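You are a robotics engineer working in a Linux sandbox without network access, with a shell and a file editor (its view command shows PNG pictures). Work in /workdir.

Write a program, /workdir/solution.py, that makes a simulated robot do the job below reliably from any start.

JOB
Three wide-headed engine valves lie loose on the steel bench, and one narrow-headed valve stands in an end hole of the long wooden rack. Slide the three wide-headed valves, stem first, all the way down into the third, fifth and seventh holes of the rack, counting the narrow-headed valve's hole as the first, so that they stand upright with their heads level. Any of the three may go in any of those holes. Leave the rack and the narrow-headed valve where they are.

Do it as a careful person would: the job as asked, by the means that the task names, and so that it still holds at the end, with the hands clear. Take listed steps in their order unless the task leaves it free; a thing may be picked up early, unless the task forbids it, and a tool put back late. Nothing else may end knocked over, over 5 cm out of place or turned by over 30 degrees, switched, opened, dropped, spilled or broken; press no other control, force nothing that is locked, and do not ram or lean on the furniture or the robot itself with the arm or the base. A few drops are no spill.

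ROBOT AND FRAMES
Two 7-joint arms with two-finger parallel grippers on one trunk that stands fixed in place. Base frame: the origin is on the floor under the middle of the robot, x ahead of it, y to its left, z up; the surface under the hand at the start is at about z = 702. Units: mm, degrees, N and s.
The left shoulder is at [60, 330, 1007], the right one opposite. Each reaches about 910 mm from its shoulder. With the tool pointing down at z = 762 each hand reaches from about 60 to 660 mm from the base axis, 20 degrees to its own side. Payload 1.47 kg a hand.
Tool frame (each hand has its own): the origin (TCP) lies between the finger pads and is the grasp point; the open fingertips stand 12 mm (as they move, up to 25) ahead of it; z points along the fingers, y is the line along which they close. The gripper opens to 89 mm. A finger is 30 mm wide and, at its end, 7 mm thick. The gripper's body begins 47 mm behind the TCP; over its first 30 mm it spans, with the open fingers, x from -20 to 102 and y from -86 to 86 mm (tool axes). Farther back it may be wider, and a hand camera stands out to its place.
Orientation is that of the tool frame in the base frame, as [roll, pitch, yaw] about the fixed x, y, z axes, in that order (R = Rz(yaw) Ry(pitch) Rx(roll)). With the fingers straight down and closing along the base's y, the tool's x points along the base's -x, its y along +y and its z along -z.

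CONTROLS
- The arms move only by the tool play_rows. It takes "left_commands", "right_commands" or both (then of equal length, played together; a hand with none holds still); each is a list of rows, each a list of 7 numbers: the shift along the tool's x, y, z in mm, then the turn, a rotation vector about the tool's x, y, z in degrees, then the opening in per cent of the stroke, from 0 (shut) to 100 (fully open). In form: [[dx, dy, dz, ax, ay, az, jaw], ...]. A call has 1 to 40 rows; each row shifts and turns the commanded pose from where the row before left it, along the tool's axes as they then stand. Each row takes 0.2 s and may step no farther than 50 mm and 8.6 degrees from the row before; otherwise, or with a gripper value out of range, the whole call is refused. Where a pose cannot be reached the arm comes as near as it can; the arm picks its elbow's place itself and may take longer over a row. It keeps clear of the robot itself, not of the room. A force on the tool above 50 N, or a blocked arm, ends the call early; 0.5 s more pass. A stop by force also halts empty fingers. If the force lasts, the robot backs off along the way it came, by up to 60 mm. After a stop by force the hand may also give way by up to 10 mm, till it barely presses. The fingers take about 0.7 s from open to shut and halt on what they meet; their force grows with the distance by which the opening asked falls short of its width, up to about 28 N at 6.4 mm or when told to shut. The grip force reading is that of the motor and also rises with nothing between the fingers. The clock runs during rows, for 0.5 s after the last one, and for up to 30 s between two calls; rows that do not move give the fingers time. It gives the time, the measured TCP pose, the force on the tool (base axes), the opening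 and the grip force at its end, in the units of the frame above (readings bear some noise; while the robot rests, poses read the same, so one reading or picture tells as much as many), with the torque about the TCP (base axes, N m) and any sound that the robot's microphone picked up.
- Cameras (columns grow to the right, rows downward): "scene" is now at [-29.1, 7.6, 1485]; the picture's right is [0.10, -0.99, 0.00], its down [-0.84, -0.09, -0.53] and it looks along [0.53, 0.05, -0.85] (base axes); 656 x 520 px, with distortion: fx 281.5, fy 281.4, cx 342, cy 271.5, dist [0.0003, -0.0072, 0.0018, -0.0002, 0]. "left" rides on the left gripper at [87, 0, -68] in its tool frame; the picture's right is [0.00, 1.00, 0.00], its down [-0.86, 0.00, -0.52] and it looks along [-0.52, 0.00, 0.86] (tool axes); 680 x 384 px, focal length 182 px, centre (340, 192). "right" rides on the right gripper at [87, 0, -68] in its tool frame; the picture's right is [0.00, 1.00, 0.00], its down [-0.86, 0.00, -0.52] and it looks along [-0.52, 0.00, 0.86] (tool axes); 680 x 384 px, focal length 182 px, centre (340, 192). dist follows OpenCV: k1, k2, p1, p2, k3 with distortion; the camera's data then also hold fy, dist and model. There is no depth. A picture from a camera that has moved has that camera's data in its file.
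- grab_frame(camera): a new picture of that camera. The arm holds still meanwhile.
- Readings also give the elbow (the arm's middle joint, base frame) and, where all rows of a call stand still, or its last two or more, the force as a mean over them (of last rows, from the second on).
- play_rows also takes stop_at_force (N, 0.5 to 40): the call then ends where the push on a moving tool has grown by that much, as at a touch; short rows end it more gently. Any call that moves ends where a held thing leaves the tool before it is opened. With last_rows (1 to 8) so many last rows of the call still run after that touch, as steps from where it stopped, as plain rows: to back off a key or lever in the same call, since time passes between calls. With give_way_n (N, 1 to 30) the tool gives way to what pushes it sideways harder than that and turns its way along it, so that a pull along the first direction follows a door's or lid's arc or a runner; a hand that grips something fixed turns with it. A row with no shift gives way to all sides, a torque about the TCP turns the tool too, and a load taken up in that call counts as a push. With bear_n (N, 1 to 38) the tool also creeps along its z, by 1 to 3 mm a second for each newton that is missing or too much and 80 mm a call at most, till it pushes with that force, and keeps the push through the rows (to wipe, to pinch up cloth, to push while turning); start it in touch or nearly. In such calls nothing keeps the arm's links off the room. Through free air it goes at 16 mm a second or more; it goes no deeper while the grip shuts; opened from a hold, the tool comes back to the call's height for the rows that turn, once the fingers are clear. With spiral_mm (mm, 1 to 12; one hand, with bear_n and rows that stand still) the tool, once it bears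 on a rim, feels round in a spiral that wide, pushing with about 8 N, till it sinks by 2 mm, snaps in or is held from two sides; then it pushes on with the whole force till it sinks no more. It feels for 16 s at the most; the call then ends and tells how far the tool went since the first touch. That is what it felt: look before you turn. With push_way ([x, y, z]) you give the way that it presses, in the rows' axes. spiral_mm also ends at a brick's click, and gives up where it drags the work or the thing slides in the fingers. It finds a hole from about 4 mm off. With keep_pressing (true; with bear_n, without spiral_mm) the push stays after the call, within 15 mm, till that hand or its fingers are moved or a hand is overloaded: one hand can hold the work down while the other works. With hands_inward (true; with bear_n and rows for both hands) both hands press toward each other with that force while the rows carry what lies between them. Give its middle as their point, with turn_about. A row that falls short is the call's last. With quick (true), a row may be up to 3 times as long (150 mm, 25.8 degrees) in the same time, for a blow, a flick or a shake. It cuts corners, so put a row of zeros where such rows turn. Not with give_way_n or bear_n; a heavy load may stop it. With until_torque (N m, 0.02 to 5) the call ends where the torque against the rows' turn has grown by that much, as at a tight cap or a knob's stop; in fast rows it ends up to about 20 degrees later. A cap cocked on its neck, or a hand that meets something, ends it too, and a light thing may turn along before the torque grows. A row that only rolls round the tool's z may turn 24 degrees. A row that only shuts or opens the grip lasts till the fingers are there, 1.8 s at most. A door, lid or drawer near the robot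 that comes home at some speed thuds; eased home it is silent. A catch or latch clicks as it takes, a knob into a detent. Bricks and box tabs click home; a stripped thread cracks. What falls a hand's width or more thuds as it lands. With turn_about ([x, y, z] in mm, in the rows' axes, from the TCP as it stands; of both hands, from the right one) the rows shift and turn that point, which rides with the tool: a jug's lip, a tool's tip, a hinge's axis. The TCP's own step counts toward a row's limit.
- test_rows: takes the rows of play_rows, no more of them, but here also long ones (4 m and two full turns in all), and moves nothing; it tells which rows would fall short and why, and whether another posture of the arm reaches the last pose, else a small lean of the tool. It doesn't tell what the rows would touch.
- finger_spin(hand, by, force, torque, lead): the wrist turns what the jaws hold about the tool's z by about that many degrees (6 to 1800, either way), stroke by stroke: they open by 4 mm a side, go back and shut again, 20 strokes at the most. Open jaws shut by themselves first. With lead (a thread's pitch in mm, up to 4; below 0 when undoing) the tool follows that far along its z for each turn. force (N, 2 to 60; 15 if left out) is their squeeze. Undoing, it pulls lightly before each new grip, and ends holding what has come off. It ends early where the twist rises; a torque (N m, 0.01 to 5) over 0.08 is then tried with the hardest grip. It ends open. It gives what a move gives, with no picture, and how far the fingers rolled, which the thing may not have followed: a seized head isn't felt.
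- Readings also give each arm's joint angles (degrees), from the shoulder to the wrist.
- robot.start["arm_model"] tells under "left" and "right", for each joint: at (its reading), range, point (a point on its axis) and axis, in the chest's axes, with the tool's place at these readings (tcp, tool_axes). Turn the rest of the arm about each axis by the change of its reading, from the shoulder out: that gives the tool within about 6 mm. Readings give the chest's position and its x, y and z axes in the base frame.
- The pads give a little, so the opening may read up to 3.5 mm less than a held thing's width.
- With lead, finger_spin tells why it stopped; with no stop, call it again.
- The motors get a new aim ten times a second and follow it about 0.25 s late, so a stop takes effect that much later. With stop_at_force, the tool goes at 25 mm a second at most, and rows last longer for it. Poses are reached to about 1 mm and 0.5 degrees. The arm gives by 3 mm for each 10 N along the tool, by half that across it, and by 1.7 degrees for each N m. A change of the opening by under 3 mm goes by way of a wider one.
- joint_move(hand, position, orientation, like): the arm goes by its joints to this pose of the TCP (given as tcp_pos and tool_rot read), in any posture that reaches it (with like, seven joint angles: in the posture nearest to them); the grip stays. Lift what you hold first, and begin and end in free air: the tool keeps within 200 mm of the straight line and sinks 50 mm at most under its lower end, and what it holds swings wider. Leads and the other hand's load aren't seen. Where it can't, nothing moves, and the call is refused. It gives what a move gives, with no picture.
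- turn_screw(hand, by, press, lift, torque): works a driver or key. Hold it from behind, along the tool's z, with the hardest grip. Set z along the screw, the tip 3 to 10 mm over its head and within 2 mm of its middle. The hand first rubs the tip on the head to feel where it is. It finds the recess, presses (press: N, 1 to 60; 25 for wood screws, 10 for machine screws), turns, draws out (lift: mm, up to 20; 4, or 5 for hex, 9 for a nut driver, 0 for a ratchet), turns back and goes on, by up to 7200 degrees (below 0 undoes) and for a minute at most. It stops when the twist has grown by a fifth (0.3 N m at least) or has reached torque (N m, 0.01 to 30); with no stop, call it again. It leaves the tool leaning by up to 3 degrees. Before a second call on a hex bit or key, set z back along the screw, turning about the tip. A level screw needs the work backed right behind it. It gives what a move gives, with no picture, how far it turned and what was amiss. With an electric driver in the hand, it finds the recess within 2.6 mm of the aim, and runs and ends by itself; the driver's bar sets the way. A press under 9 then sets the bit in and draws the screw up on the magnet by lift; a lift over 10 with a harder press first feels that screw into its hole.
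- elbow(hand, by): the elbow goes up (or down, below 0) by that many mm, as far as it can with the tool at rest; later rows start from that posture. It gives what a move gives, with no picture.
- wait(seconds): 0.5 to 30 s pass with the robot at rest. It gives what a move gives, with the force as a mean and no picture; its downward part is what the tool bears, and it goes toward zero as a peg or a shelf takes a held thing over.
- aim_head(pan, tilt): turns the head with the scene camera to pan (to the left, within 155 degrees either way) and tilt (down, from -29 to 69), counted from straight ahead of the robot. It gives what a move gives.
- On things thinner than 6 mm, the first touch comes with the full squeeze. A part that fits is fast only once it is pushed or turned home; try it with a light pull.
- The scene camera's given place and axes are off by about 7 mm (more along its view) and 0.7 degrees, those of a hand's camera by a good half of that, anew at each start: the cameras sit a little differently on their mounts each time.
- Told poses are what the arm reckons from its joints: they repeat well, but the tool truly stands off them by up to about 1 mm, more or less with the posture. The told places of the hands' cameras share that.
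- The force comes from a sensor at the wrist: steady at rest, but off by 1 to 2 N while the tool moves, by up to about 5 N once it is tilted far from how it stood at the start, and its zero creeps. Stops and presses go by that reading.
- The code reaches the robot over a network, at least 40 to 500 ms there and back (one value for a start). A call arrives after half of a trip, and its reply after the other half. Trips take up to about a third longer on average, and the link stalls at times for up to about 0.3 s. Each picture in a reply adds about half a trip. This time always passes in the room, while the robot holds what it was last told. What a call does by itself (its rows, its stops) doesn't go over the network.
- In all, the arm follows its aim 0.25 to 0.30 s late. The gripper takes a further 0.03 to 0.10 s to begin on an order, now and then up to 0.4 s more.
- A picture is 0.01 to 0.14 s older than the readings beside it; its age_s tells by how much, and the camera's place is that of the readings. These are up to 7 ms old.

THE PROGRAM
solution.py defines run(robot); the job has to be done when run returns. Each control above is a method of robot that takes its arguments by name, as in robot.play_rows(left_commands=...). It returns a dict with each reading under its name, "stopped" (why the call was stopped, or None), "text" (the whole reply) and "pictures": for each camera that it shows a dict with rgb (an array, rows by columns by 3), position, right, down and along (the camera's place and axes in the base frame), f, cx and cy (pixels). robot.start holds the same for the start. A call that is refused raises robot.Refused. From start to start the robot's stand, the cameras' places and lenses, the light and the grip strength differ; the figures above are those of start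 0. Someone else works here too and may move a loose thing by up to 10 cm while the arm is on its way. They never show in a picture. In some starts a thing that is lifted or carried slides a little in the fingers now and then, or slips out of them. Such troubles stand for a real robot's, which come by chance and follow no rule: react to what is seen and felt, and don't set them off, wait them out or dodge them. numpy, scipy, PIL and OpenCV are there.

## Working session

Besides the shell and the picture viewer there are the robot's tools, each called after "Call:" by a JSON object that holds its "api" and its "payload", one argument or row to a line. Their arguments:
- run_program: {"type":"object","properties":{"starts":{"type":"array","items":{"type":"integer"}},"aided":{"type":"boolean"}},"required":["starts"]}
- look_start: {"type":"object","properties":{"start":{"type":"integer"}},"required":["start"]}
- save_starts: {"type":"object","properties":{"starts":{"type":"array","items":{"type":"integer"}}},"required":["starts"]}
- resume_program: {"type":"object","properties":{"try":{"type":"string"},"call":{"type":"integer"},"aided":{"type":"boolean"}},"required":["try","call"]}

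Start 0 reads:
clock: 0.0
left_tcp_pos: [551.7, 192.3, 961.2]
left_tool_rot: [-180.0, 0.0, 179.9]
left_ft_force: [0.0, 0.0, 0.0]
left_moment: [0.0, 0.0, 0.0]
left_opening: 88.8
left_finger_force: 0.2
left_joint angles: [126.2, -37.0, -94.2, 105.8, -38.5, 74.9, -137.3]
left_elbow: [208.9, 443.9, 1239.0]
right_tcp_pos: [531.9, -317.0, 1014.9]
right_tool_rot: [-180.0, 0.1, 179.9]
right_ft_force: [0.0, 0.0, 0.0]
right_moment: [0.0, 0.0, 0.0]
right_opening: 88.8
right_finger_force: 0.1
right_joint angles: [-83.6, 26.2, 98.3, 108.9, -26.7, 76.6, -157.7]
right_elbow: [125.1, -445.9, 1272.9]
chest position: [-0.1, -0.1, 1007.0]
chest axes: [[1.0, -0.0004, 0.0], [0.0004, 1.0, 0.0], [0.0, 0.0, 1.0]]
head pan, tilt: [6.0, 57.9]
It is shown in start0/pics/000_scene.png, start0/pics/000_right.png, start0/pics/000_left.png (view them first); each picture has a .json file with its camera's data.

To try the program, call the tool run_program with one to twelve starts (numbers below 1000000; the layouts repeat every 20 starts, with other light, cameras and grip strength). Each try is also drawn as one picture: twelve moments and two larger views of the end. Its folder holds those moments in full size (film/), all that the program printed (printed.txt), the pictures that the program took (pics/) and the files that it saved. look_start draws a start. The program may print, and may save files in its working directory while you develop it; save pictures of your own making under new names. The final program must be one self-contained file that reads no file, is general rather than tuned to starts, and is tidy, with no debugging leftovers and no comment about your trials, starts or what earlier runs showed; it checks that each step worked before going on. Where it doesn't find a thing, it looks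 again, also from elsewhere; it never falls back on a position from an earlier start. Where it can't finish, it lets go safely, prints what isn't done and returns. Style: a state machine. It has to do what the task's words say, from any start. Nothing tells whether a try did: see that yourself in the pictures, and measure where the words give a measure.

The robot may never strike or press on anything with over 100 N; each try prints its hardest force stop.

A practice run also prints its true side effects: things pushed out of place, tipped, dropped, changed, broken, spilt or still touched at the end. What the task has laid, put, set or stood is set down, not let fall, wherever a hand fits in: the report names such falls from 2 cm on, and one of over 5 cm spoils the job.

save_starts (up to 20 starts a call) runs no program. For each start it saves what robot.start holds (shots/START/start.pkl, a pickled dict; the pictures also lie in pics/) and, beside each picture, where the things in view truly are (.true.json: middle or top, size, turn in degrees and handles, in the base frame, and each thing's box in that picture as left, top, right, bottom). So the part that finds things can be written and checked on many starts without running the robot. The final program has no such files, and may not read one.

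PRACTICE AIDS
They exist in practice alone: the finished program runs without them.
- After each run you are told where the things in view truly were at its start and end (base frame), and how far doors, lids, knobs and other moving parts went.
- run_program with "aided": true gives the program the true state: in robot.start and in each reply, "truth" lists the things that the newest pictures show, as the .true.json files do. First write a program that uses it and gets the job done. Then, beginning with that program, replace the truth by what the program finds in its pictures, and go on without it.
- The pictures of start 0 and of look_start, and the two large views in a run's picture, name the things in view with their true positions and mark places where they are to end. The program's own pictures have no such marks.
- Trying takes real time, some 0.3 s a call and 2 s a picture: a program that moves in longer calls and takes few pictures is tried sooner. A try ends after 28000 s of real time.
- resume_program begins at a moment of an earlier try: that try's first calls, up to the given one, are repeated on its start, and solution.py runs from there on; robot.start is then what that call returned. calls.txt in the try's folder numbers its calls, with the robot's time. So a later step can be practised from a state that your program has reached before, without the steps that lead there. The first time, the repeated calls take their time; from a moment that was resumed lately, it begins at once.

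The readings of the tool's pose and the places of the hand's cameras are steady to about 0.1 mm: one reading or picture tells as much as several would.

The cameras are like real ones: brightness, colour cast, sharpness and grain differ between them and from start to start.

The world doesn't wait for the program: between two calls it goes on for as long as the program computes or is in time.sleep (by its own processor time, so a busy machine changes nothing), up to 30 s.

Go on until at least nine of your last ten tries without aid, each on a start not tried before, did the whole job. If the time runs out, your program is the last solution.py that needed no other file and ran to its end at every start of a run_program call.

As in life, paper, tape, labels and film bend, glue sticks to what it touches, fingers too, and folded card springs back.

```bash
cd /workdir; ls -laR . | head -50; cat start0/pics/*.json; nproc; python3 -c "import cv2, scipy, numpy; print(cv2.__version__, scipy.__version__, numpy.__version__)"
```

```text
.:
total 16
drwxr-xr-x  4 agent agent 4096 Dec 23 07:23 .
drwxr-xr-x 22 root  root  4096 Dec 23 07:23 ..
drwxr-xr-x  2 agent agent 4096 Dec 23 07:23 pics
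drwxr-xr-x  3 agent agent 4096 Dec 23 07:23 start0

./pics:
total 8
drwxr-xr-x 2 agent agent 4096 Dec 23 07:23 .
drwxr-xr-x 4 agent agent 4096 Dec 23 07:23 ..

./start0:
total 12
drwxr-xr-x 3 agent agent 4096 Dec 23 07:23 .
drwxr-xr-x 4 agent agent 4096 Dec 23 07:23 ..
drwxr-xr-x 2 agent agent 4096 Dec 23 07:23 pics

./start0/pics:
total 1264
drwxr-xr-x 2 agent agent   4096 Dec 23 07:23 .
drwxr-xr-x 3 agent agent   4096 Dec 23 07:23 ..
-rw-r--r-- 1 agent agent    193 Jan  1  1970 000_left.json
-rw-r--r-- 1 agent agent 381257 Jan  1  1970 000_left.png
-rw-r--r-- 1 agent agent    193 Jan  1  1970 000_right.json
-rw-r--r-- 1 agent agent 355034 Jan  1  1970 000_right.png
-rw-r--r-- 1 agent agent    272 Jan  1  1970 000_scene.json
-rw-r--r-- 1 agent agent 531732 Jan  1  1970 000_scene.png
{"position": [465.2, 192.5, 1029.4], "right": [0.0006, 1.0, 0.0008], "down": [0.8558, -0.0009, 0.5173], "along": [0.5173, 0.0003, -0.8558], "f": 181.6, "cx": 340.0, "cy": 192.0, "age_s": 0.038}{"position": [445.9, -317.5, 1082.7], "right": [0.001, 1.0, 0.0004], "down": [0.8556, -0.001, 0.5177], "along": [0.5177, -0.0001, -0.8556], "f": 181.6, "cx": 340.0, "cy": 192.0, "age_s": 0.047}{"position": [-29.1, 7.6, 1485.0], "right": [0.1033, -0.9947, 0.0], "down": [-0.843, -0.0876, -0.5307], "along": [0.5279, 0.0548, -0.8475], "f": 281.5, "cx": 342.0, "cy": 271.5, "fy": 281.4, "dist": [0.0003, -0.0072, 0.0018, -0.0002, 0], "model": "radial", "age_s": 0.032}2
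4.12.0 1.16.1 2.3.5
```

View /workdir/start0/pics/000_scene.png

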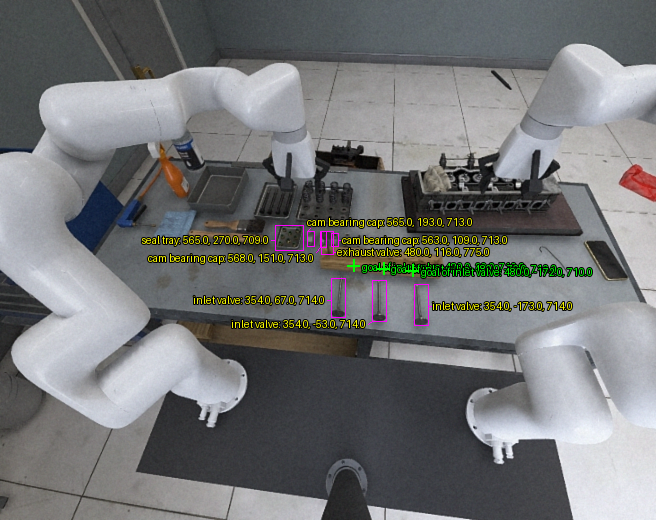

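View /workdir/start0/pics/000_left.png

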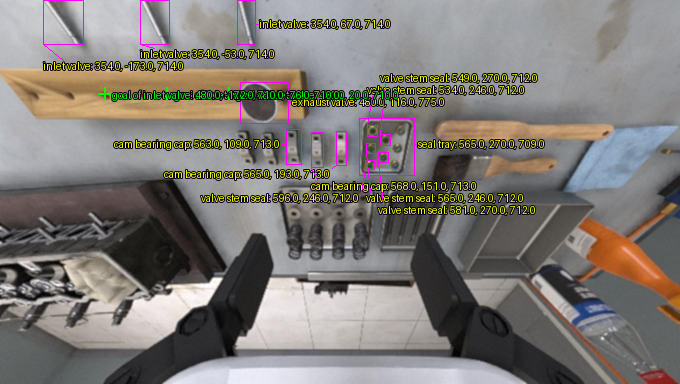

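View /workdir/start0/pics/000_right.png

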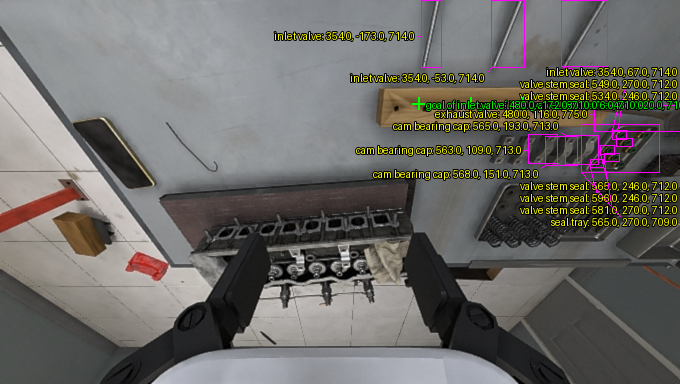

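Call:
{"api": "save_starts", "payload": {
  "starts": [0,1,2,3,4,5,6,7,8,9,10,11,12,13,14,15,16,17,18,19]
}}

```text
shots/0: start.pkl, pics/000_scene.true.json, pics/000_right.true.json, pics/000_left.true.json
shots/1: start.pkl, pics/000_scene.true.json, pics/000_right.true.json, pics/000_left.true.json
shots/2: start.pkl, pics/000_scene.true.json, pics/000_right.true.json, pics/000_left.true.json
shots/3: start.pkl, pics/000_scene.true.json, pics/000_right.true.json, pics/000_left.true.json
shots/4: start.pkl, pics/000_scene.true.json, pics/000_right.true.json, pics/000_left.true.json
shots/5: start.pkl, pics/000_scene.true.json, pics/000_right.true.json, pics/000_left.true.json
shots/6: start.pkl, pics/000_scene.true.json, pics/000_right.true.json, pics/000_left.true.json
shots/7: start.pkl, pics/000_scene.true.json, pics/000_right.true.json, pics/000_left.true.json
shots/8: start.pkl, pics/000_scene.true.json, pics/000_right.true.json, pics/000_left.true.json
shots/9: start.pkl, pics/000_scene.true.json, pics/000_right.true.json, pics/000_left.true.json
shots/10: start.pkl, pics/000_scene.true.json, pics/000_right.true.json, pics/000_left.true.json
shots/11: start.pkl, pics/000_scene.true.json, pics/000_right.true.json, pics/000_left.true.json
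shots/12: start.pkl, pics/000_scene.true.json, pics/000_right.true.json, pics/000_left.true.json
shots/13: start.pkl, pics/000_scene.true.json, pics/000_right.true.json, pics/000_left.true.json
shots/14: start.pkl, pics/000_scene.true.json, pics/000_right.true.json, pics/000_left.true.json
shots/15: start.pkl, pics/000_scene.true.json, pics/000_right.true.json, pics/000_left.true.json
shots/16: start.pkl, pics/000_scene.true.json, pics/000_right.true.json, pics/000_left.true.json
shots/17: start.pkl, pics/000_scene.true.json, pics/000_right.true.json, pics/000_left.true.json
shots/18: start.pkl, pics/000_scene.true.json, pics/000_right.true.json, pics/000_left.true.json
shots/19: start.pkl, pics/000_scene.true.json, pics/000_right.true.json, pics/000_left.true.json
```

```bash
cd /workdir; ls shots/0 shots/0/pics; cat shots/0/pics/000_scene.true.json; echo; python3 -c "
import pickle
d=pickle.load(open('shots/0/start.pkl','rb'))
for k,v in d.items():
    if k=='pictures':
        for c,p in v.items():
            print(c,{a:(b if a!='rgb' else b.shape) for a,b in p.items()})
    else: print(repr(k),':',v)
"
```

```text
shots/0:
pics
start.pkl

shots/0/pics:
000_left.json
000_left.png
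000_left.true.json
000_right.json
000_right.png
000_right.true.json
000_scene.json
000_scene.png
000_scene.true.json
{"time_s": 0.0, "things": [{"name": "inlet valve", "centre": [354.0, 67.0, 714.0], "size": [40.0, 40.0, 131.0], "yaw": -64.0, "tilt": 83, "foot_top_z": [682.0, 746.0], "box": [331, 278, 345, 317]}, {"name": "rack hole 3", "top": [480.0, 20.0, 710.0], "size": [11.0, 11.0], "yaw": 180.0}, {"name": "inlet valve", "centre": [354.0, -53.0, 714.0], "size": [40.0, 40.0, 131.0], "yaw": -64.0, "tilt": 83, "foot_top_z": [682.0, 746.0], "box": [372, 280, 386, 321]}, {"name": "rack hole 5", "top": [480.0, -76.0, 710.0], "size": [11.0, 11.0], "yaw": 180.0}, {"name": "inlet valve", "centre": [354.0, -173.0, 714.0], "size": [40.0, 40.0, 131.0], "yaw": -64.0, "tilt": 83, "foot_top_z": [682.0, 746.0], "box": [414, 284, 428, 325]}, {"name": "rack hole 7", "top": [480.0, -172.0, 710.0], "size": [11.0, 11.0], "yaw": 180.0}, {"name": "exhaust valve", "centre": [480.0, 116.0, 775.0], "size": [34.0, 34.0, 131.0], "yaw": 180.0, "tilt": 0, "foot_top_z": [710.0, 841.0], "box": [321, 231, 333, 254]}, {"name": "cam bearing cap", "centre": [565.0, 193.0, 713.0], "size": [58.0, 16.0, 22.0], "yaw": -178.0, "tilt": 0, "foot_top_z": [702.0, 724.0], "box": [307, 231, 314, 246]}, {"name": "cam bearing cap", "centre": [568.0, 151.0, 713.0], "size": [58.0, 16.0, 22.0], "yaw": -179.0, "tilt": 0, "foot_top_z": [702.0, 724.0], "box": [320, 231, 326, 247]}, {"name": "valve stem seal", "centre": [565.0, 246.0, 712.0], "size": [17.0, 15.0, 12.0], "yaw": 180.0, "tilt": 0, "foot_top_z": [706.0, 717.0]}, {"name": "valve stem seal", "centre": [534.0, 246.0, 712.0], "size": [17.0, 15.0, 12.0], "yaw": 180.0, "tilt": 0, "foot_top_z": [706.0, 717.0]}, {"name": "valve stem seal", "centre": [596.0, 246.0, 712.0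], "size": [17.0, 15.0, 12.0], "yaw": 180.0, "tilt": 0, "foot_top_z": [706.0, 717.0]}, {"name": "valve stem seal", "centre": [549.0, 270.0, 712.0], "size": [17.0, 15.0, 12.0], "yaw": 180.0, "tilt": 0, "foot_top_z": [706.0, 717.0]}, {"name": "cam bearing cap", "centre": [563.0, 109.0, 713.0], "size": [58.0, 16.0, 22.0], "yaw": 179.0, "tilt": 0, "foot_top_z": [702.0, 724.0], "box": [331, 233, 338, 246]}, {"name": "valve stem seal", "centre": [581.0, 270.0, 712.0], "size": [17.0, 15.0, 12.0], "yaw": 180.0, "tilt": 0, "foot_top_z": [706.0, 717.0]}, {"name": "seal tray", "centre": [565.0, 270.0, 709.0], "size": [100.0, 85.0, 14.0], "yaw": 180.0, "tilt": 0, "foot_top_z": [702.0, 716.0], "box": [275, 225, 303, 250]}]}
'stopped' : None
'text' : clock: 0.0
left_tcp_pos: [551.7, 192.3, 961.2]
left_tool_rot: [-180.0, 0.0, 179.9]
left_ft_force: [0.0, 0.0, 0.0]
left_moment: [0.0, 0.0, 0.0]
left_opening: 88.8
left_finger_force: 0.2
left_joint angles: [126.2, -37.0, -94.2, 105.8, -38.5, 74.9, -137.3]
left_elbow: [208.9, 443.9, 1239.0]
right_tcp_pos: [531.9, -317.0, 1014.9]
right_tool_rot: [-180.0, 0.1, 179.9]
right_ft_force: [0.0, 0.0, 0.0]
right_moment: [0.0, 0.0, 0.0]
right_opening: 88.8
right_finger_force: 0.1
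right_joint angles: [-83.6, 26.2, 98.3, 108.9, -26.7, 76.6, -157.7]
right_elbow: [125.1, -445.9, 1272.9]
chest position: [-0.1, -0.1, 1007.0]
chest axes: [[1.0, -0.0004, 0.0], [0.0004, 1.0, 0.0], [0.0, 0.0, 1.0]]
head pan, tilt: [6.0, 57.9]
'clock' : 0.0
'left_tcp_pos' : [551.7, 192.3, 961.2]
'left_tool_rot' : [-180.0, 0.0, 179.9]
'left_ft_force' : [0.0, 0.0, 0.0]
'left_moment' : [0.0, 0.0, 0.0]
'left_opening' : 88.8
'left_finger_force' : 0.2
'left_joint angles' : [126.2, -37.0, -94.2, 105.8, -38.5, 74.9, -137.3]
'left_elbow' : [208.9, 443.9, 1239.0]
'right_tcp_pos' : [531.9, -317.0, 1014.9]
'right_tool_rot' : [-180.0, 0.1, 179.9]
'right_ft_force' : [0.0, 0.0, 0.0]
'right_moment' : [0.0, 0.0, 0.0]
'right_opening' : 88.8
'right_finger_force' : 0.1
'right_joint angles' : [-83.6, 26.2, 98.3, 108.9, -26.7, 76.6, -157.7]
'right_elbow' : [125.1, -445.9, 1272.9]
'chest position' : [-0.1, -0.1, 1007.0]
'chest axes' : [[1.0, -0.0004, 0.0], [0.0004, 1.0, 0.0], [0.0, 0.0, 1.0]]
'head pan, tilt' : [6.0, 57.9]
scene {'position': array([ -29.1,    7.6, 1485. ]), 'right': array([ 0.1033, -0.9947,  0.    ]), 'down': array([-0.843 , -0.0876, -0.5307]), 'along': array([ 0.5279,  0.0548, -0.8475]), 'f': 281.5, 'cx': 342.0, 'cy': 271.5, 'fy': 281.4, 'dist': array([ 0.0003, -0.0072,  0.0018, -0.0002,  0.    ]), 'model': 'radial', 'age_s': 0.032, 'rgb': (520, 656, 3)}
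right {'position': array([ 445.9, -317.5, 1082.7]), 'right': array([1.e-03, 1.e+00, 4.e-04]), 'down': array([ 0.8556, -0.001 ,  0.5177]), 'along': array([ 5.177e-01, -1.000e-04, -8.556e-01]), 'f': 181.6, 'cx': 340.0, 'cy': 192.0, 'age_s': 0.047, 'rgb': (384, 680, 3)}
left {'position': array([ 465.2,  192.5, 1029.4]), 'right': array([6.e-04, 1.e+00, 8.e-04]), 'down': array([ 0.8558, -0.0009,  0.5173]), 'along': array([ 5.173e-01,  3.000e-04, -8.558e-01]), 'f': 181.6, 'cx': 340.0, 'cy': 192.0, 'age_s': 0.038, 'rgb': (384, 680, 3)}
'arm_model' : {'left': {'at': [126.25, -37.05, -94.17, 105.85, -38.5, 74.91, -137.31], 'range': [[-175.0, 175.0], [-116.0, 118.0], [-175.0, 175.0], [-3.0, 181.0], [-175.0, 175.0], [-95.0, 178.0], [-175.0, 175.0]], 'point': [[60.0, 330.0, 0.0], [60.0, 330.0, 0.0], [164.4, 472.4, 233.9], [208.4, 443.9, 231.6], [495.7, 244.3, 201.0], [495.7, 244.3, 201.0], [551.6, 192.7, 104.0]], 'axis': [[0.0, 0.0, -1.0], [0.8065, -0.5913, 0.0], [-0.3562, -0.4859, -0.7981], [0.412, 0.685, -0.6009], [-0.7095, 0.6549, 0.2601], [0.6783, 0.7347, 0.0003], [-0.0004, -0.0001, 1.0]], 'slides': [False, False, False, False, False, False, False], 'tcp': [551.7, 192.8, -45.8], 'tool_axes': [[-1.0, 0.0005, -0.0004], [0.0005, 1.0, 0.0001], [0.0004, 0.0001, -1.0]]}, 'right': {'at': [-83.6, 26.22, 98.34, 108.93, -26.72, 76.63, -157.66], 'range': [[-175.0, 175.0], [-116.0, 118.0], [-175.0, 175.0], [-3.0, 181.0], [-175.0, 175.0], [-95.0, 178.0], [-175.0, 175.0]], 'point': [[60.0, -330.0, 0.0], [60.0, -330.0, 0.0], [74.4, -458.6, 262.9], [125.3, -446.1, 266.2], [461.6, -345.8, 254.7], [461.6, -345.8, 254.7], [532.1, -317.0, 157.7]], 'axis': [[0.0, 0.0, 1.0], [0.9938, 0.1115, 0.0], [0.0493, -0.439, 0.8971], [-0.2431, 0.8659, 0.4371], [0.9004, 0.3691, -0.2304], [-0.3794, 0.9252, -0.0005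], [0.0009, -0.0002, -1.0]], 'slides': [False, False, False, False, False, False, False], 'tcp': [532.2, -317.0, 7.9], 'tool_axes': [[-1.0, 0.0008, -0.0009], [0.0008, 1.0, -0.0001], [0.0009, -0.0002, -1.0]]}}
```

```bash
cd /workdir; python3 -c "
import pickle,json
import numpy as np
for s in range(20):
    d=pickle.load(open(f'shots/{s}/start.pkl','rb'))
    t=json.load(open(f'shots/{s}/pics/000_scene.true.json'))['things']
    print(s,'L',d['left_tcp_pos'],d['left_tool_rot'],'R',d['right_tcp_pos'],d['right_tool_rot'],d['head pan, tilt'],d['chest position'], d['pictures']['scene']['f'],d['pictures']['left']['f'],d['pictures']['right']['f'])
    for x in t:
        if x['name'] in('inlet valve','exhaust valve'): print('    ',x['name'],x['centre'],x['size'],x['yaw'],x['tilt'])
        if 'hole' in x['name']: print('    ',x['name'],x['top'],x['size'],x['yaw'])
"
python3 -c "
from PIL import Image
for k in range(5):
    W=Image.new('RGB',(656*2,520*2))
    for i in range(4):
        W.paste(Image.open(f'/workdir/shots/{k*4+i}/pics/000_scene.png'),((i%2)*656,(i//2)*520))
    W.save(f'/tmp/m{k}.png')
"
```

```text
0 L [551.7, 192.3, 961.2] [-180.0, 0.0, 179.9] R [531.9, -317.0, 1014.9] [-180.0, 0.1, 179.9] [6.0, 57.9] [-0.1, -0.1, 1007.0] 281.5 181.6 181.6
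     inlet valve [354.0, 67.0, 714.0] [40.0, 40.0, 131.0] -64.0 83
     rack hole 3 [480.0, 20.0, 710.0] [11.0, 11.0] 180.0
     inlet valve [354.0, -53.0, 714.0] [40.0, 40.0, 131.0] -64.0 83
     rack hole 5 [480.0, -76.0, 710.0] [11.0, 11.0] 180.0
     inlet valve [354.0, -173.0, 714.0] [40.0, 40.0, 131.0] -64.0 83
     rack hole 7 [480.0, -172.0, 710.0] [11.0, 11.0] 180.0
     exhaust valve [480.0, 116.0, 775.0] [34.0, 34.0, 131.0] 180.0 0
1 L [468.6, 256.0, 1023.6] [-180.0, 0.1, 179.9] R [490.5, -122.4, 959.7] [-180.0, 0.0, 180.0] [-6.3, 66.1] [-0.0, 0.1, 1006.8] 310.3 181.6 181.6
     inlet valve [404.0, 167.0, 714.0] [40.0, 40.0, 131.0] -64.0 83
     rack hole 3 [530.0, 120.0, 710.0] [11.0, 11.0] 180.0
     inlet valve [404.0, 47.0, 714.0] [40.0, 40.0, 131.0] -64.0 83
     rack hole 5 [530.0, 24.0, 710.0] [11.0, 11.0] 180.0
     inlet valve [404.0, -73.0, 714.0] [40.0, 40.0, 131.0] -64.0 83
     rack hole 7 [530.0, -72.0, 710.0] [11.0, 11.0] 180.0
     exhaust valve [530.0, 216.0, 775.0] [34.0, 34.0, 131.0] 180.0 0
2 L [425.5, 182.1, 1016.2] [-180.0, 0.0, 179.9] R [564.3, -321.6, 944.2] [-180.0, 0.0, -180.0] [10.2, 50.8] [-0.3, 0.1, 1007.0] 281.2 181.6 181.6
     inlet valve [354.0, 117.0, 714.0] [40.0, 40.0, 131.0] -64.0 83
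     rack hole 3 [480.0, 70.0, 710.0] [11.0, 11.0] 180.0
     inlet valve [354.0, -3.0, 714.0] [40.0, 40.0, 131.0] -64.0 83
     rack hole 5 [480.0, -26.0, 710.0] [11.0, 11.0] 180.0
     inlet valve [354.0, -123.0, 714.0] [40.0, 40.0, 131.0] -64.0 83
     rack hole 7 [480.0, -122.0, 710.0] [11.0, 11.0] 180.0
     exhaust valve [480.0, 166.0, 775.0] [34.0, 34.0, 131.0] 180.0 0
3 L [515.0, 105.6, 937.5] [180.0, 0.0, 179.8] R [438.1, -305.3, 1010.7] [-180.0, 0.1, -179.9] [-26.1, 68.8] [-0.0, -0.0, 1007.0] 295.9 181.6 181.6
     inlet valve [354.0, 67.0, 714.0] [40.0, 40.0, 131.0] -64.0 83
     rack hole 3 [480.0, 20.0, 710.0] [11.0, 11.0] 180.0
     inlet valve [354.0, -53.0, 714.0] [40.0, 40.0, 131.0] -64.0 83
     rack hole 5 [480.0, -76.0, 710.0] [11.0, 11.0] 180.0
     inlet valve [354.0, -173.0, 714.0] [40.0, 40.0, 131.0] -64.0 83
     rack hole 7 [480.0, -172.0, 710.0] [11.0, 11.0] 180.0
     exhaust valve [480.0, 116.0, 775.0] [34.0, 34.0, 131.0] 180.0 0
4 L [464.6, 263.9, 1009.5] [-180.0, 0.1, -180.0] R [563.4, -220.4, 987.5] [180.0, 0.0, -180.0] [-5.7, 55.6] [0.1, -0.1, 1007.1] 338.6 181.6 181.6
     inlet valve [404.0, 167.0, 714.0] [40.0, 40.0, 131.0] -64.0 83
     rack hole 3 [530.0, 120.0, 710.0] [11.0, 11.0] 180.0
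     inlet valve [404.0, 47.0, 714.0] [40.0, 40.0, 131.0] -64.0 83
     rack hole 5 [530.0, 24.0, 710.0] [11.0, 11.0] 180.0
     inlet valve [404.0, -73.0, 714.0] [40.0, 40.0, 131.0] -64.0 83
     rack hole 7 [530.0, -72.0, 710.0] [11.0, 11.0] 180.0
     exhaust valve [530.0, 216.0, 775.0] [34.0, 34.0, 131.0] 180.0 0
5 L [413.2, 208.1, 1030.9] [180.0, 0.0, 179.9] R [514.0, -295.3, 926.7] [180.0, 0.0, 179.9] [16.1, 59.3] [-0.1, 0.0, 1007.0] 322.9 181.6 181.6
     inlet valve [354.0, 117.0, 714.0] [40.0, 40.0, 131.0] -64.0 83
     rack hole 3 [480.0, 70.0, 710.0] [11.0, 11.0] 180.0
     inlet valve [354.0, -3.0, 714.0] [40.0, 40.0, 131.0] -64.0 83
     rack hole 5 [480.0, -26.0, 710.0] [11.0, 11.0] 180.0
     inlet valve [354.0, -123.0, 714.0] [40.0, 40.0, 131.0] -64.0 83
     rack hole 7 [480.0, -122.0, 710.0] [11.0, 11.0] 180.0
     exhaust valve [480.0, 166.0, 775.0] [34.0, 34.0, 131.0] 180.0 0
6 L [508.1, 80.8, 997.3] [179.9, 0.0, -179.9] R [310.5, -238.2, 960.5] [180.0, -0.1, -180.0] [-24.4, 62.3] [-0.0, 0.2, 1007.1] 293.8 181.6 181.6
     inlet valve [354.0, 67.0, 714.0] [40.0, 40.0, 131.0] -64.0 83
     rack hole 3 [480.0, 20.0, 710.0] [11.0, 11.0] 180.0
     inlet valve [354.0, -53.0, 714.0] [40.0, 40.0, 131.0] -64.0 83
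     rack hole 5 [480.0, -76.0, 710.0] [11.0, 11.0] 180.0
     inlet valve [354.0, -173.0, 714.0] [40.0, 40.0, 131.0] -64.0 83
     rack hole 7 [480.0, -172.0, 710.0] [11.0, 11.0] 180.0
     exhaust valve [480.0, 116.0, 775.0] [34.0, 34.0, 131.0] 180.0 0
7 L [489.5, 213.0, 986.7] [179.7, 0.0, 180.0] R [548.3, -228.0, 984.6] [-179.9, 0.0, -180.0] [-4.8, 56.6] [0.1, 0.1, 1007.1] 300.4 181.6 181.6
     inlet valve [404.0, 167.0, 714.0] [40.0, 40.0, 131.0] -64.0 83
     rack hole 3 [530.0, 120.0, 710.0] [11.0, 11.0] 180.0
     inlet valve [404.0, 47.0, 714.0] [40.0, 40.0, 131.0] -64.0 83
     rack hole 5 [530.0, 24.0, 710.0] [11.0, 11.0] 180.0
     inlet valve [404.0, -73.0, 714.0] [40.0, 40.0, 131.0] -64.0 83
     rack hole 7 [530.0, -72.0, 710.0] [11.0, 11.0] 180.0
     exhaust valve [530.0, 216.0, 775.0] [34.0, 34.0, 131.0] 180.0 0
8 L [445.5, 125.6, 981.9] [180.0, 0.0, 180.0] R [480.2, -233.5, 934.0] [-180.0, 0.0, 179.9] [-15.9, 65.1] [-0.0, -0.0, 1007.1] 361.9 181.6 181.6
     inlet valve [354.0, 117.0, 714.0] [40.0, 40.0, 131.0] -64.0 83
     rack hole 3 [480.0, 70.0, 710.0] [11.0, 11.0] 180.0
     inlet valve [354.0, -3.0, 714.0] [40.0, 40.0, 131.0] -64.0 83
     rack hole 5 [480.0, -26.0, 710.0] [11.0, 11.0] 180.0
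     inlet valve [354.0, -123.0, 714.0] [40.0, 40.0, 131.0] -64.0 83
     rack hole 7 [480.0, -122.0, 710.0] [11.0, 11.0] 180.0
     exhaust valve [480.0, 166.0, 775.0] [34.0, 34.0, 131.0] 180.0 0
9 L [507.6, 144.5, 930.9] [-180.0, 0.0, -180.0] R [491.5, -256.8, 979.9] [179.9, 0.0, -180.0] [-29.0, 57.2] [-0.1, 0.1, 1006.9] 297.9 181.6 181.6
     inlet valve [354.0, 67.0, 714.0] [40.0, 40.0, 131.0] -64.0 83
     rack hole 3 [480.0, 20.0, 710.0] [11.0, 11.0] 180.0
     inlet valve [354.0, -53.0, 714.0] [40.0, 40.0, 131.0] -64.0 83
     rack hole 5 [480.0, -76.0, 710.0] [11.0, 11.0] 180.0
     inlet valve [354.0, -173.0, 714.0] [40.0, 40.0, 131.0] -64.0 83
     rack hole 7 [480.0, -172.0, 710.0] [11.0, 11.0] 180.0
     exhaust valve [480.0, 116.0, 775.0] [34.0, 34.0, 131.0] 180.0 0
10 L [490.4, 210.3, 977.3] [179.9, -0.1, 179.8] R [424.7, -184.1, 1020.6] [180.0, 0.0, 179.9] [7.0, 56.9] [-0.1, 0.0, 1007.0] 351.4 181.6 181.6
     inlet valve [404.0, 167.0, 714.0] [40.0, 40.0, 131.0] -64.0 83
     rack hole 3 [530.0, 120.0, 710.0] [11.0, 11.0] 180.0
     inlet valve [404.0, 47.0, 714.0] [40.0, 40.0, 131.0] -64.0 83
     rack hole 5 [530.0, 24.0, 710.0] [11.0, 11.0] 180.0
     inlet valve [404.0, -73.0, 714.0] [40.0, 40.0, 131.0] -64.0 83
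     rack hole 7 [530.0, -72.0, 710.0] [11.0, 11.0] 180.0
     exhaust valve [530.0, 216.0, 775.0] [34.0, 34.0, 131.0] 180.0 0
11 L [595.2, 208.8, 935.9] [180.0, 0.0, -180.0] R [464.1, -219.7, 1007.0] [179.9, 0.0, 180.0] [-0.9, 68.8] [0.0, 0.2, 1006.9] 282.4 181.6 181.6
     inlet valve [354.0, 117.0, 714.0] [40.0, 40.0, 131.0] -64.0 83
     rack hole 3 [480.0, 70.0, 710.0] [11.0, 11.0] 180.0
     inlet valve [354.0, -3.0, 714.0] [40.0, 40.0, 131.0] -64.0 83
     rack hole 5 [480.0, -26.0, 710.0] [11.0, 11.0] 180.0
     inlet valve [354.0, -123.0, 714.0] [40.0, 40.0, 131.0] -64.0 83
     rack hole 7 [480.0, -122.0, 710.0] [11.0, 11.0] 180.0
     exhaust valve [480.0, 166.0, 775.0] [34.0, 34.0, 131.0] 180.0 0
12 L [567.5, 346.4, 981.9] [179.9, 0.0, 179.9] R [593.6, -247.7, 927.9] [180.0, 0.0, 179.9] [6.1, 53.8] [0.0, 0.1, 1007.1] 356.0 181.6 181.6
     inlet valve [404.0, 167.0, 714.0] [40.0, 40.0, 131.0] -64.0 83
     rack hole 3 [530.0, 120.0, 710.0] [11.0, 11.0] 180.0
     inlet valve [404.0, 47.0, 714.0] [40.0, 40.0, 131.0] -64.0 83
     rack hole 5 [530.0, 24.0, 710.0] [11.0, 11.0] 180.0
     inlet valve [404.0, -73.0, 714.0] [40.0, 40.0, 131.0] -64.0 83
     rack hole 7 [530.0, -72.0, 710.0] [11.0, 11.0] 180.0
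     exhaust valve [530.0, 216.0, 775.0] [34.0, 34.0, 131.0] 180.0 0
13 L [414.8, 204.6, 1031.2] [180.0, 0.0, 179.9] R [616.7, -241.4, 958.2] [180.0, 0.0, 180.0] [1.9, 66.0] [0.1, -0.0, 1006.9] 310.0 181.6 181.6
     inlet valve [354.0, 117.0, 714.0] [40.0, 40.0, 131.0] -64.0 83
     rack hole 3 [480.0, 70.0, 710.0] [11.0, 11.0] 180.0
     inlet valve [354.0, -3.0, 714.0] [40.0, 40.0, 131.0] -64.0 83
     rack hole 5 [480.0, -26.0, 710.0] [11.0, 11.0] 180.0
     inlet valve [354.0, -123.0, 714.0] [40.0, 40.0, 131.0] -64.0 83
     rack hole 7 [480.0, -122.0, 710.0] [11.0, 11.0] 180.0
     exhaust valve [480.0, 166.0, 775.0] [34.0, 34.0, 131.0] 180.0 0
14 L [443.2, 133.3, 991.7] [-180.0, 0.0, -180.0] R [420.9, -192.7, 1017.3] [180.0, 0.0, 179.9] [-3.4, 53.2] [-0.1, -0.1, 1007.1] 323.8 181.6 181.6
     inlet valve [354.0, 117.0, 714.0] [40.0, 40.0, 131.0] -64.0 83
     rack hole 3 [480.0, 70.0, 710.0] [11.0, 11.0] 180.0
     inlet valve [354.0, -3.0, 714.0] [40.0, 40.0, 131.0] -64.0 83
     rack hole 5 [480.0, -26.0, 710.0] [11.0, 11.0] 180.0
     inlet valve [354.0, -123.0, 714.0] [40.0, 40.0, 131.0] -64.0 83
     rack hole 7 [480.0, -122.0, 710.0] [11.0, 11.0] 180.0
     exhaust valve [480.0, 166.0, 775.0] [34.0, 34.0, 131.0] 180.0 0
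15 L [531.2, 179.5, 924.0] [-180.0, 0.0, 179.9] R [436.9, -151.8, 1028.1] [179.9, -0.1, -179.9] [4.7, 66.4] [-0.1, -0.1, 1007.0] 322.9 181.6 181.6
     inlet valve [354.0, 117.0, 714.0] [40.0, 40.0, 131.0] -64.0 83
     rack hole 3 [480.0, 70.0, 710.0] [11.0, 11.0] 180.0
     inlet valve [354.0, -3.0, 714.0] [40.0, 40.0, 131.0] -64.0 83
     rack hole 5 [480.0, -26.0, 710.0] [11.0, 11.0] 180.0
     inlet valve [354.0, -123.0, 714.0] [40.0, 40.0, 131.0] -64.0 83
     rack hole 7 [480.0, -122.0, 710.0] [11.0, 11.0] 180.0
     exhaust valve [480.0, 166.0, 775.0] [34.0, 34.0, 131.0] 180.0 0
16 L [415.3, 203.6, 1030.7] [-180.0, 0.0, 179.9] R [481.3, -248.8, 948.8] [180.0, 0.1, 180.0] [11.0, 55.6] [0.0, -0.1, 1006.9] 292.9 181.6 181.6
     inlet valve [354.0, 117.0, 714.0] [40.0, 40.0, 131.0] -64.0 83
     rack hole 3 [480.0, 70.0, 710.0] [11.0, 11.0] 180.0
     inlet valve [354.0, -3.0, 714.0] [40.0, 40.0, 131.0] -64.0 83
     rack hole 5 [480.0, -26.0, 710.0] [11.0, 11.0] 180.0
     inlet valve [354.0, -123.0, 714.0] [40.0, 40.0, 131.0] -64.0 83
     rack hole 7 [480.0, -122.0, 710.0] [11.0, 11.0] 180.0
     exhaust valve [480.0, 166.0, 775.0] [34.0, 34.0, 131.0] 180.0 0
17 L [512.7, 217.9, 963.5] [180.0, 0.1, -180.0] R [601.2, -252.8, 953.7] [180.0, 0.0, -180.0] [2.4, 58.6] [-0.1, -0.0, 1007.2] 344.1 181.6 181.6
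     inlet valve [354.0, 117.0, 714.0] [40.0, 40.0, 131.0] -64.0 83
     rack hole 3 [480.0, 70.0, 710.0] [11.0, 11.0] 180.0
     inlet valve [354.0, -3.0, 714.0] [40.0, 40.0, 131.0] -64.0 83
     rack hole 5 [480.0, -26.0, 710.0] [11.0, 11.0] 180.0
     inlet valve [354.0, -123.0, 714.0] [40.0, 40.0, 131.0] -64.0 83
     rack hole 7 [480.0, -122.0, 710.0] [11.0, 11.0] 180.0
     exhaust valve [480.0, 166.0, 775.0] [34.0, 34.0, 131.0] 180.0 0
18 L [423.6, 186.8, 1030.9] [180.0, 0.0, 179.9] R [592.7, -277.9, 944.0] [-180.0, 0.0, 180.0] [-2.3, 59.7] [0.0, -0.2, 1007.0] 294.2 181.6 181.6
     inlet valve [354.0, 117.0, 714.0] [40.0, 40.0, 131.0] -64.0 83
     rack hole 3 [480.0, 70.0, 710.0] [11.0, 11.0] 180.0
     inlet valve [354.0, -3.0, 714.0] [40.0, 40.0, 131.0] -64.0 83
     rack hole 5 [480.0, -26.0, 710.0] [11.0, 11.0] 180.0
     inlet valve [354.0, -123.0, 714.0] [40.0, 40.0, 131.0] -64.0 83
     rack hole 7 [480.0, -122.0, 710.0] [11.0, 11.0] 180.0
     exhaust valve [480.0, 166.0, 775.0] [34.0, 34.0, 131.0] 180.0 0
19 L [432.2, 166.5, 1030.5] [180.0, 0.0, -180.0] R [484.5, -183.4, 989.8] [180.0, 0.0, 179.9] [-9.1, 59.2] [0.0, -0.0, 1007.2] 305.2 181.6 181.6
     inlet valve [354.0, 117.0, 714.0] [40.0, 40.0, 131.0] -64.0 83
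     rack hole 3 [480.0, 70.0, 710.0] [11.0, 11.0] 180.0
     inlet valve [354.0, -3.0, 714.0] [40.0, 40.0, 131.0] -64.0 83
     rack hole 5 [480.0, -26.0, 710.0] [11.0, 11.0] 180.0
     inlet valve [354.0, -123.0, 714.0] [40.0, 40.0, 131.0] -64.0 83
     rack hole 7 [480.0, -122.0, 710.0] [11.0, 11.0] 180.0
     exhaust valve [480.0, 166.0, 775.0] [34.0, 34.0, 131.0] 180.0 0
```

View /tmp/m0.png

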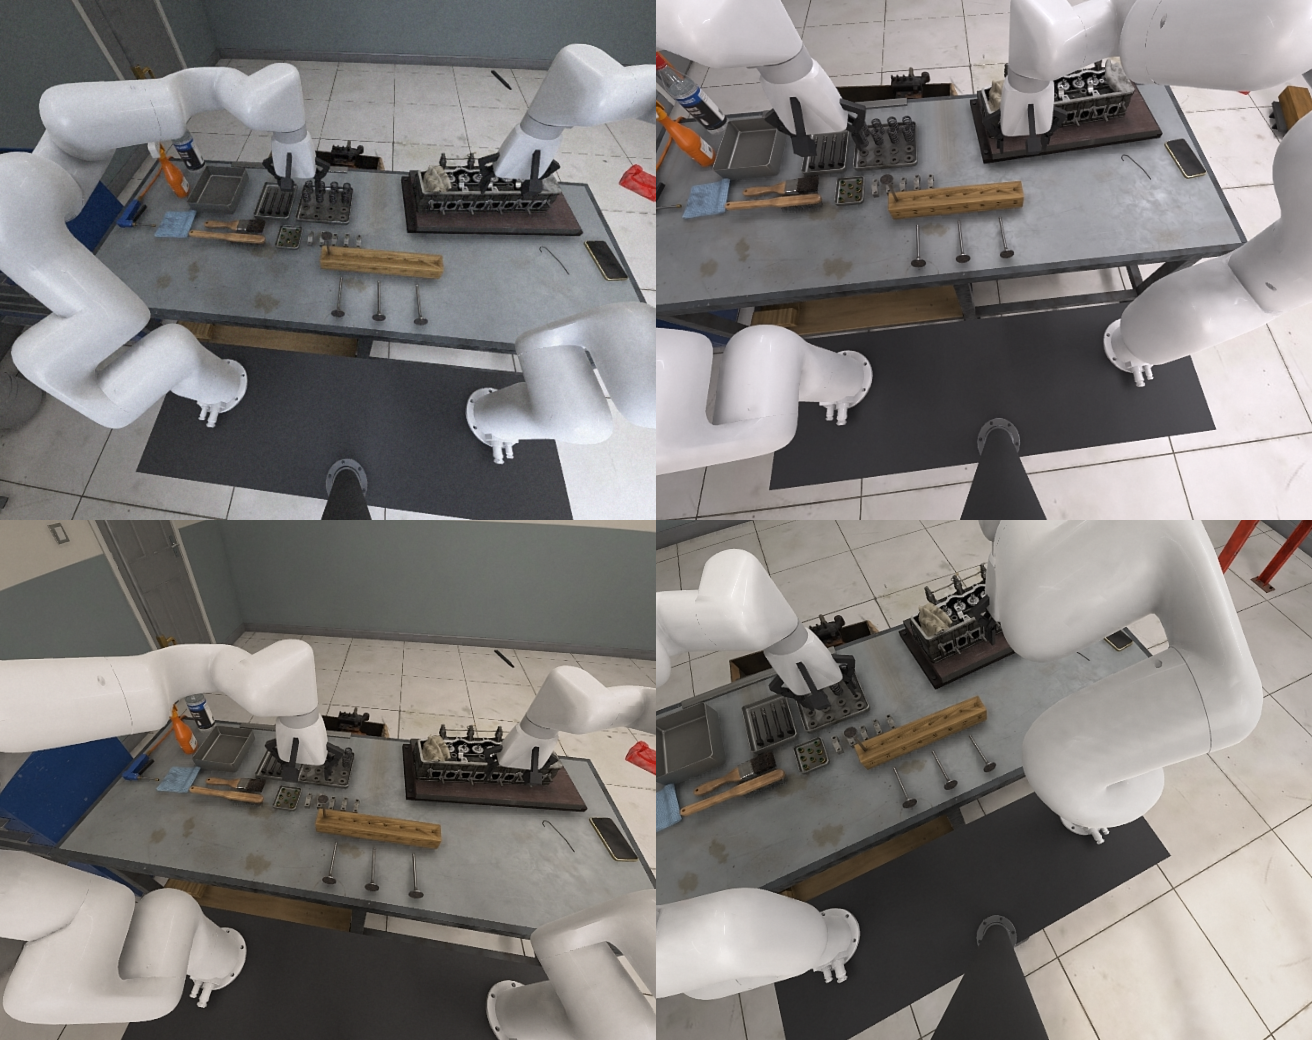

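```bash
cd /workdir; python3 -c "
from PIL import Image
a=Image.open('shots/8/pics/000_scene.png'); a.resize((1312,1040),Image.LANCZOS).save('/tmp/a.png')
W=Image.new('RGB',(1360,384*3))
for i,(s,c) in enumerate([(8,'left'),(8,'right'),(6,'left'),(6,'right'),(14,'left'),(14,'right')]):
    W.paste(Image.open(f'shots/{s}/pics/000_{c}.png'),((i%2)*680,(i//2)*384))
W.save('/tmp/b.png')
"
```

```text
(no output)
```

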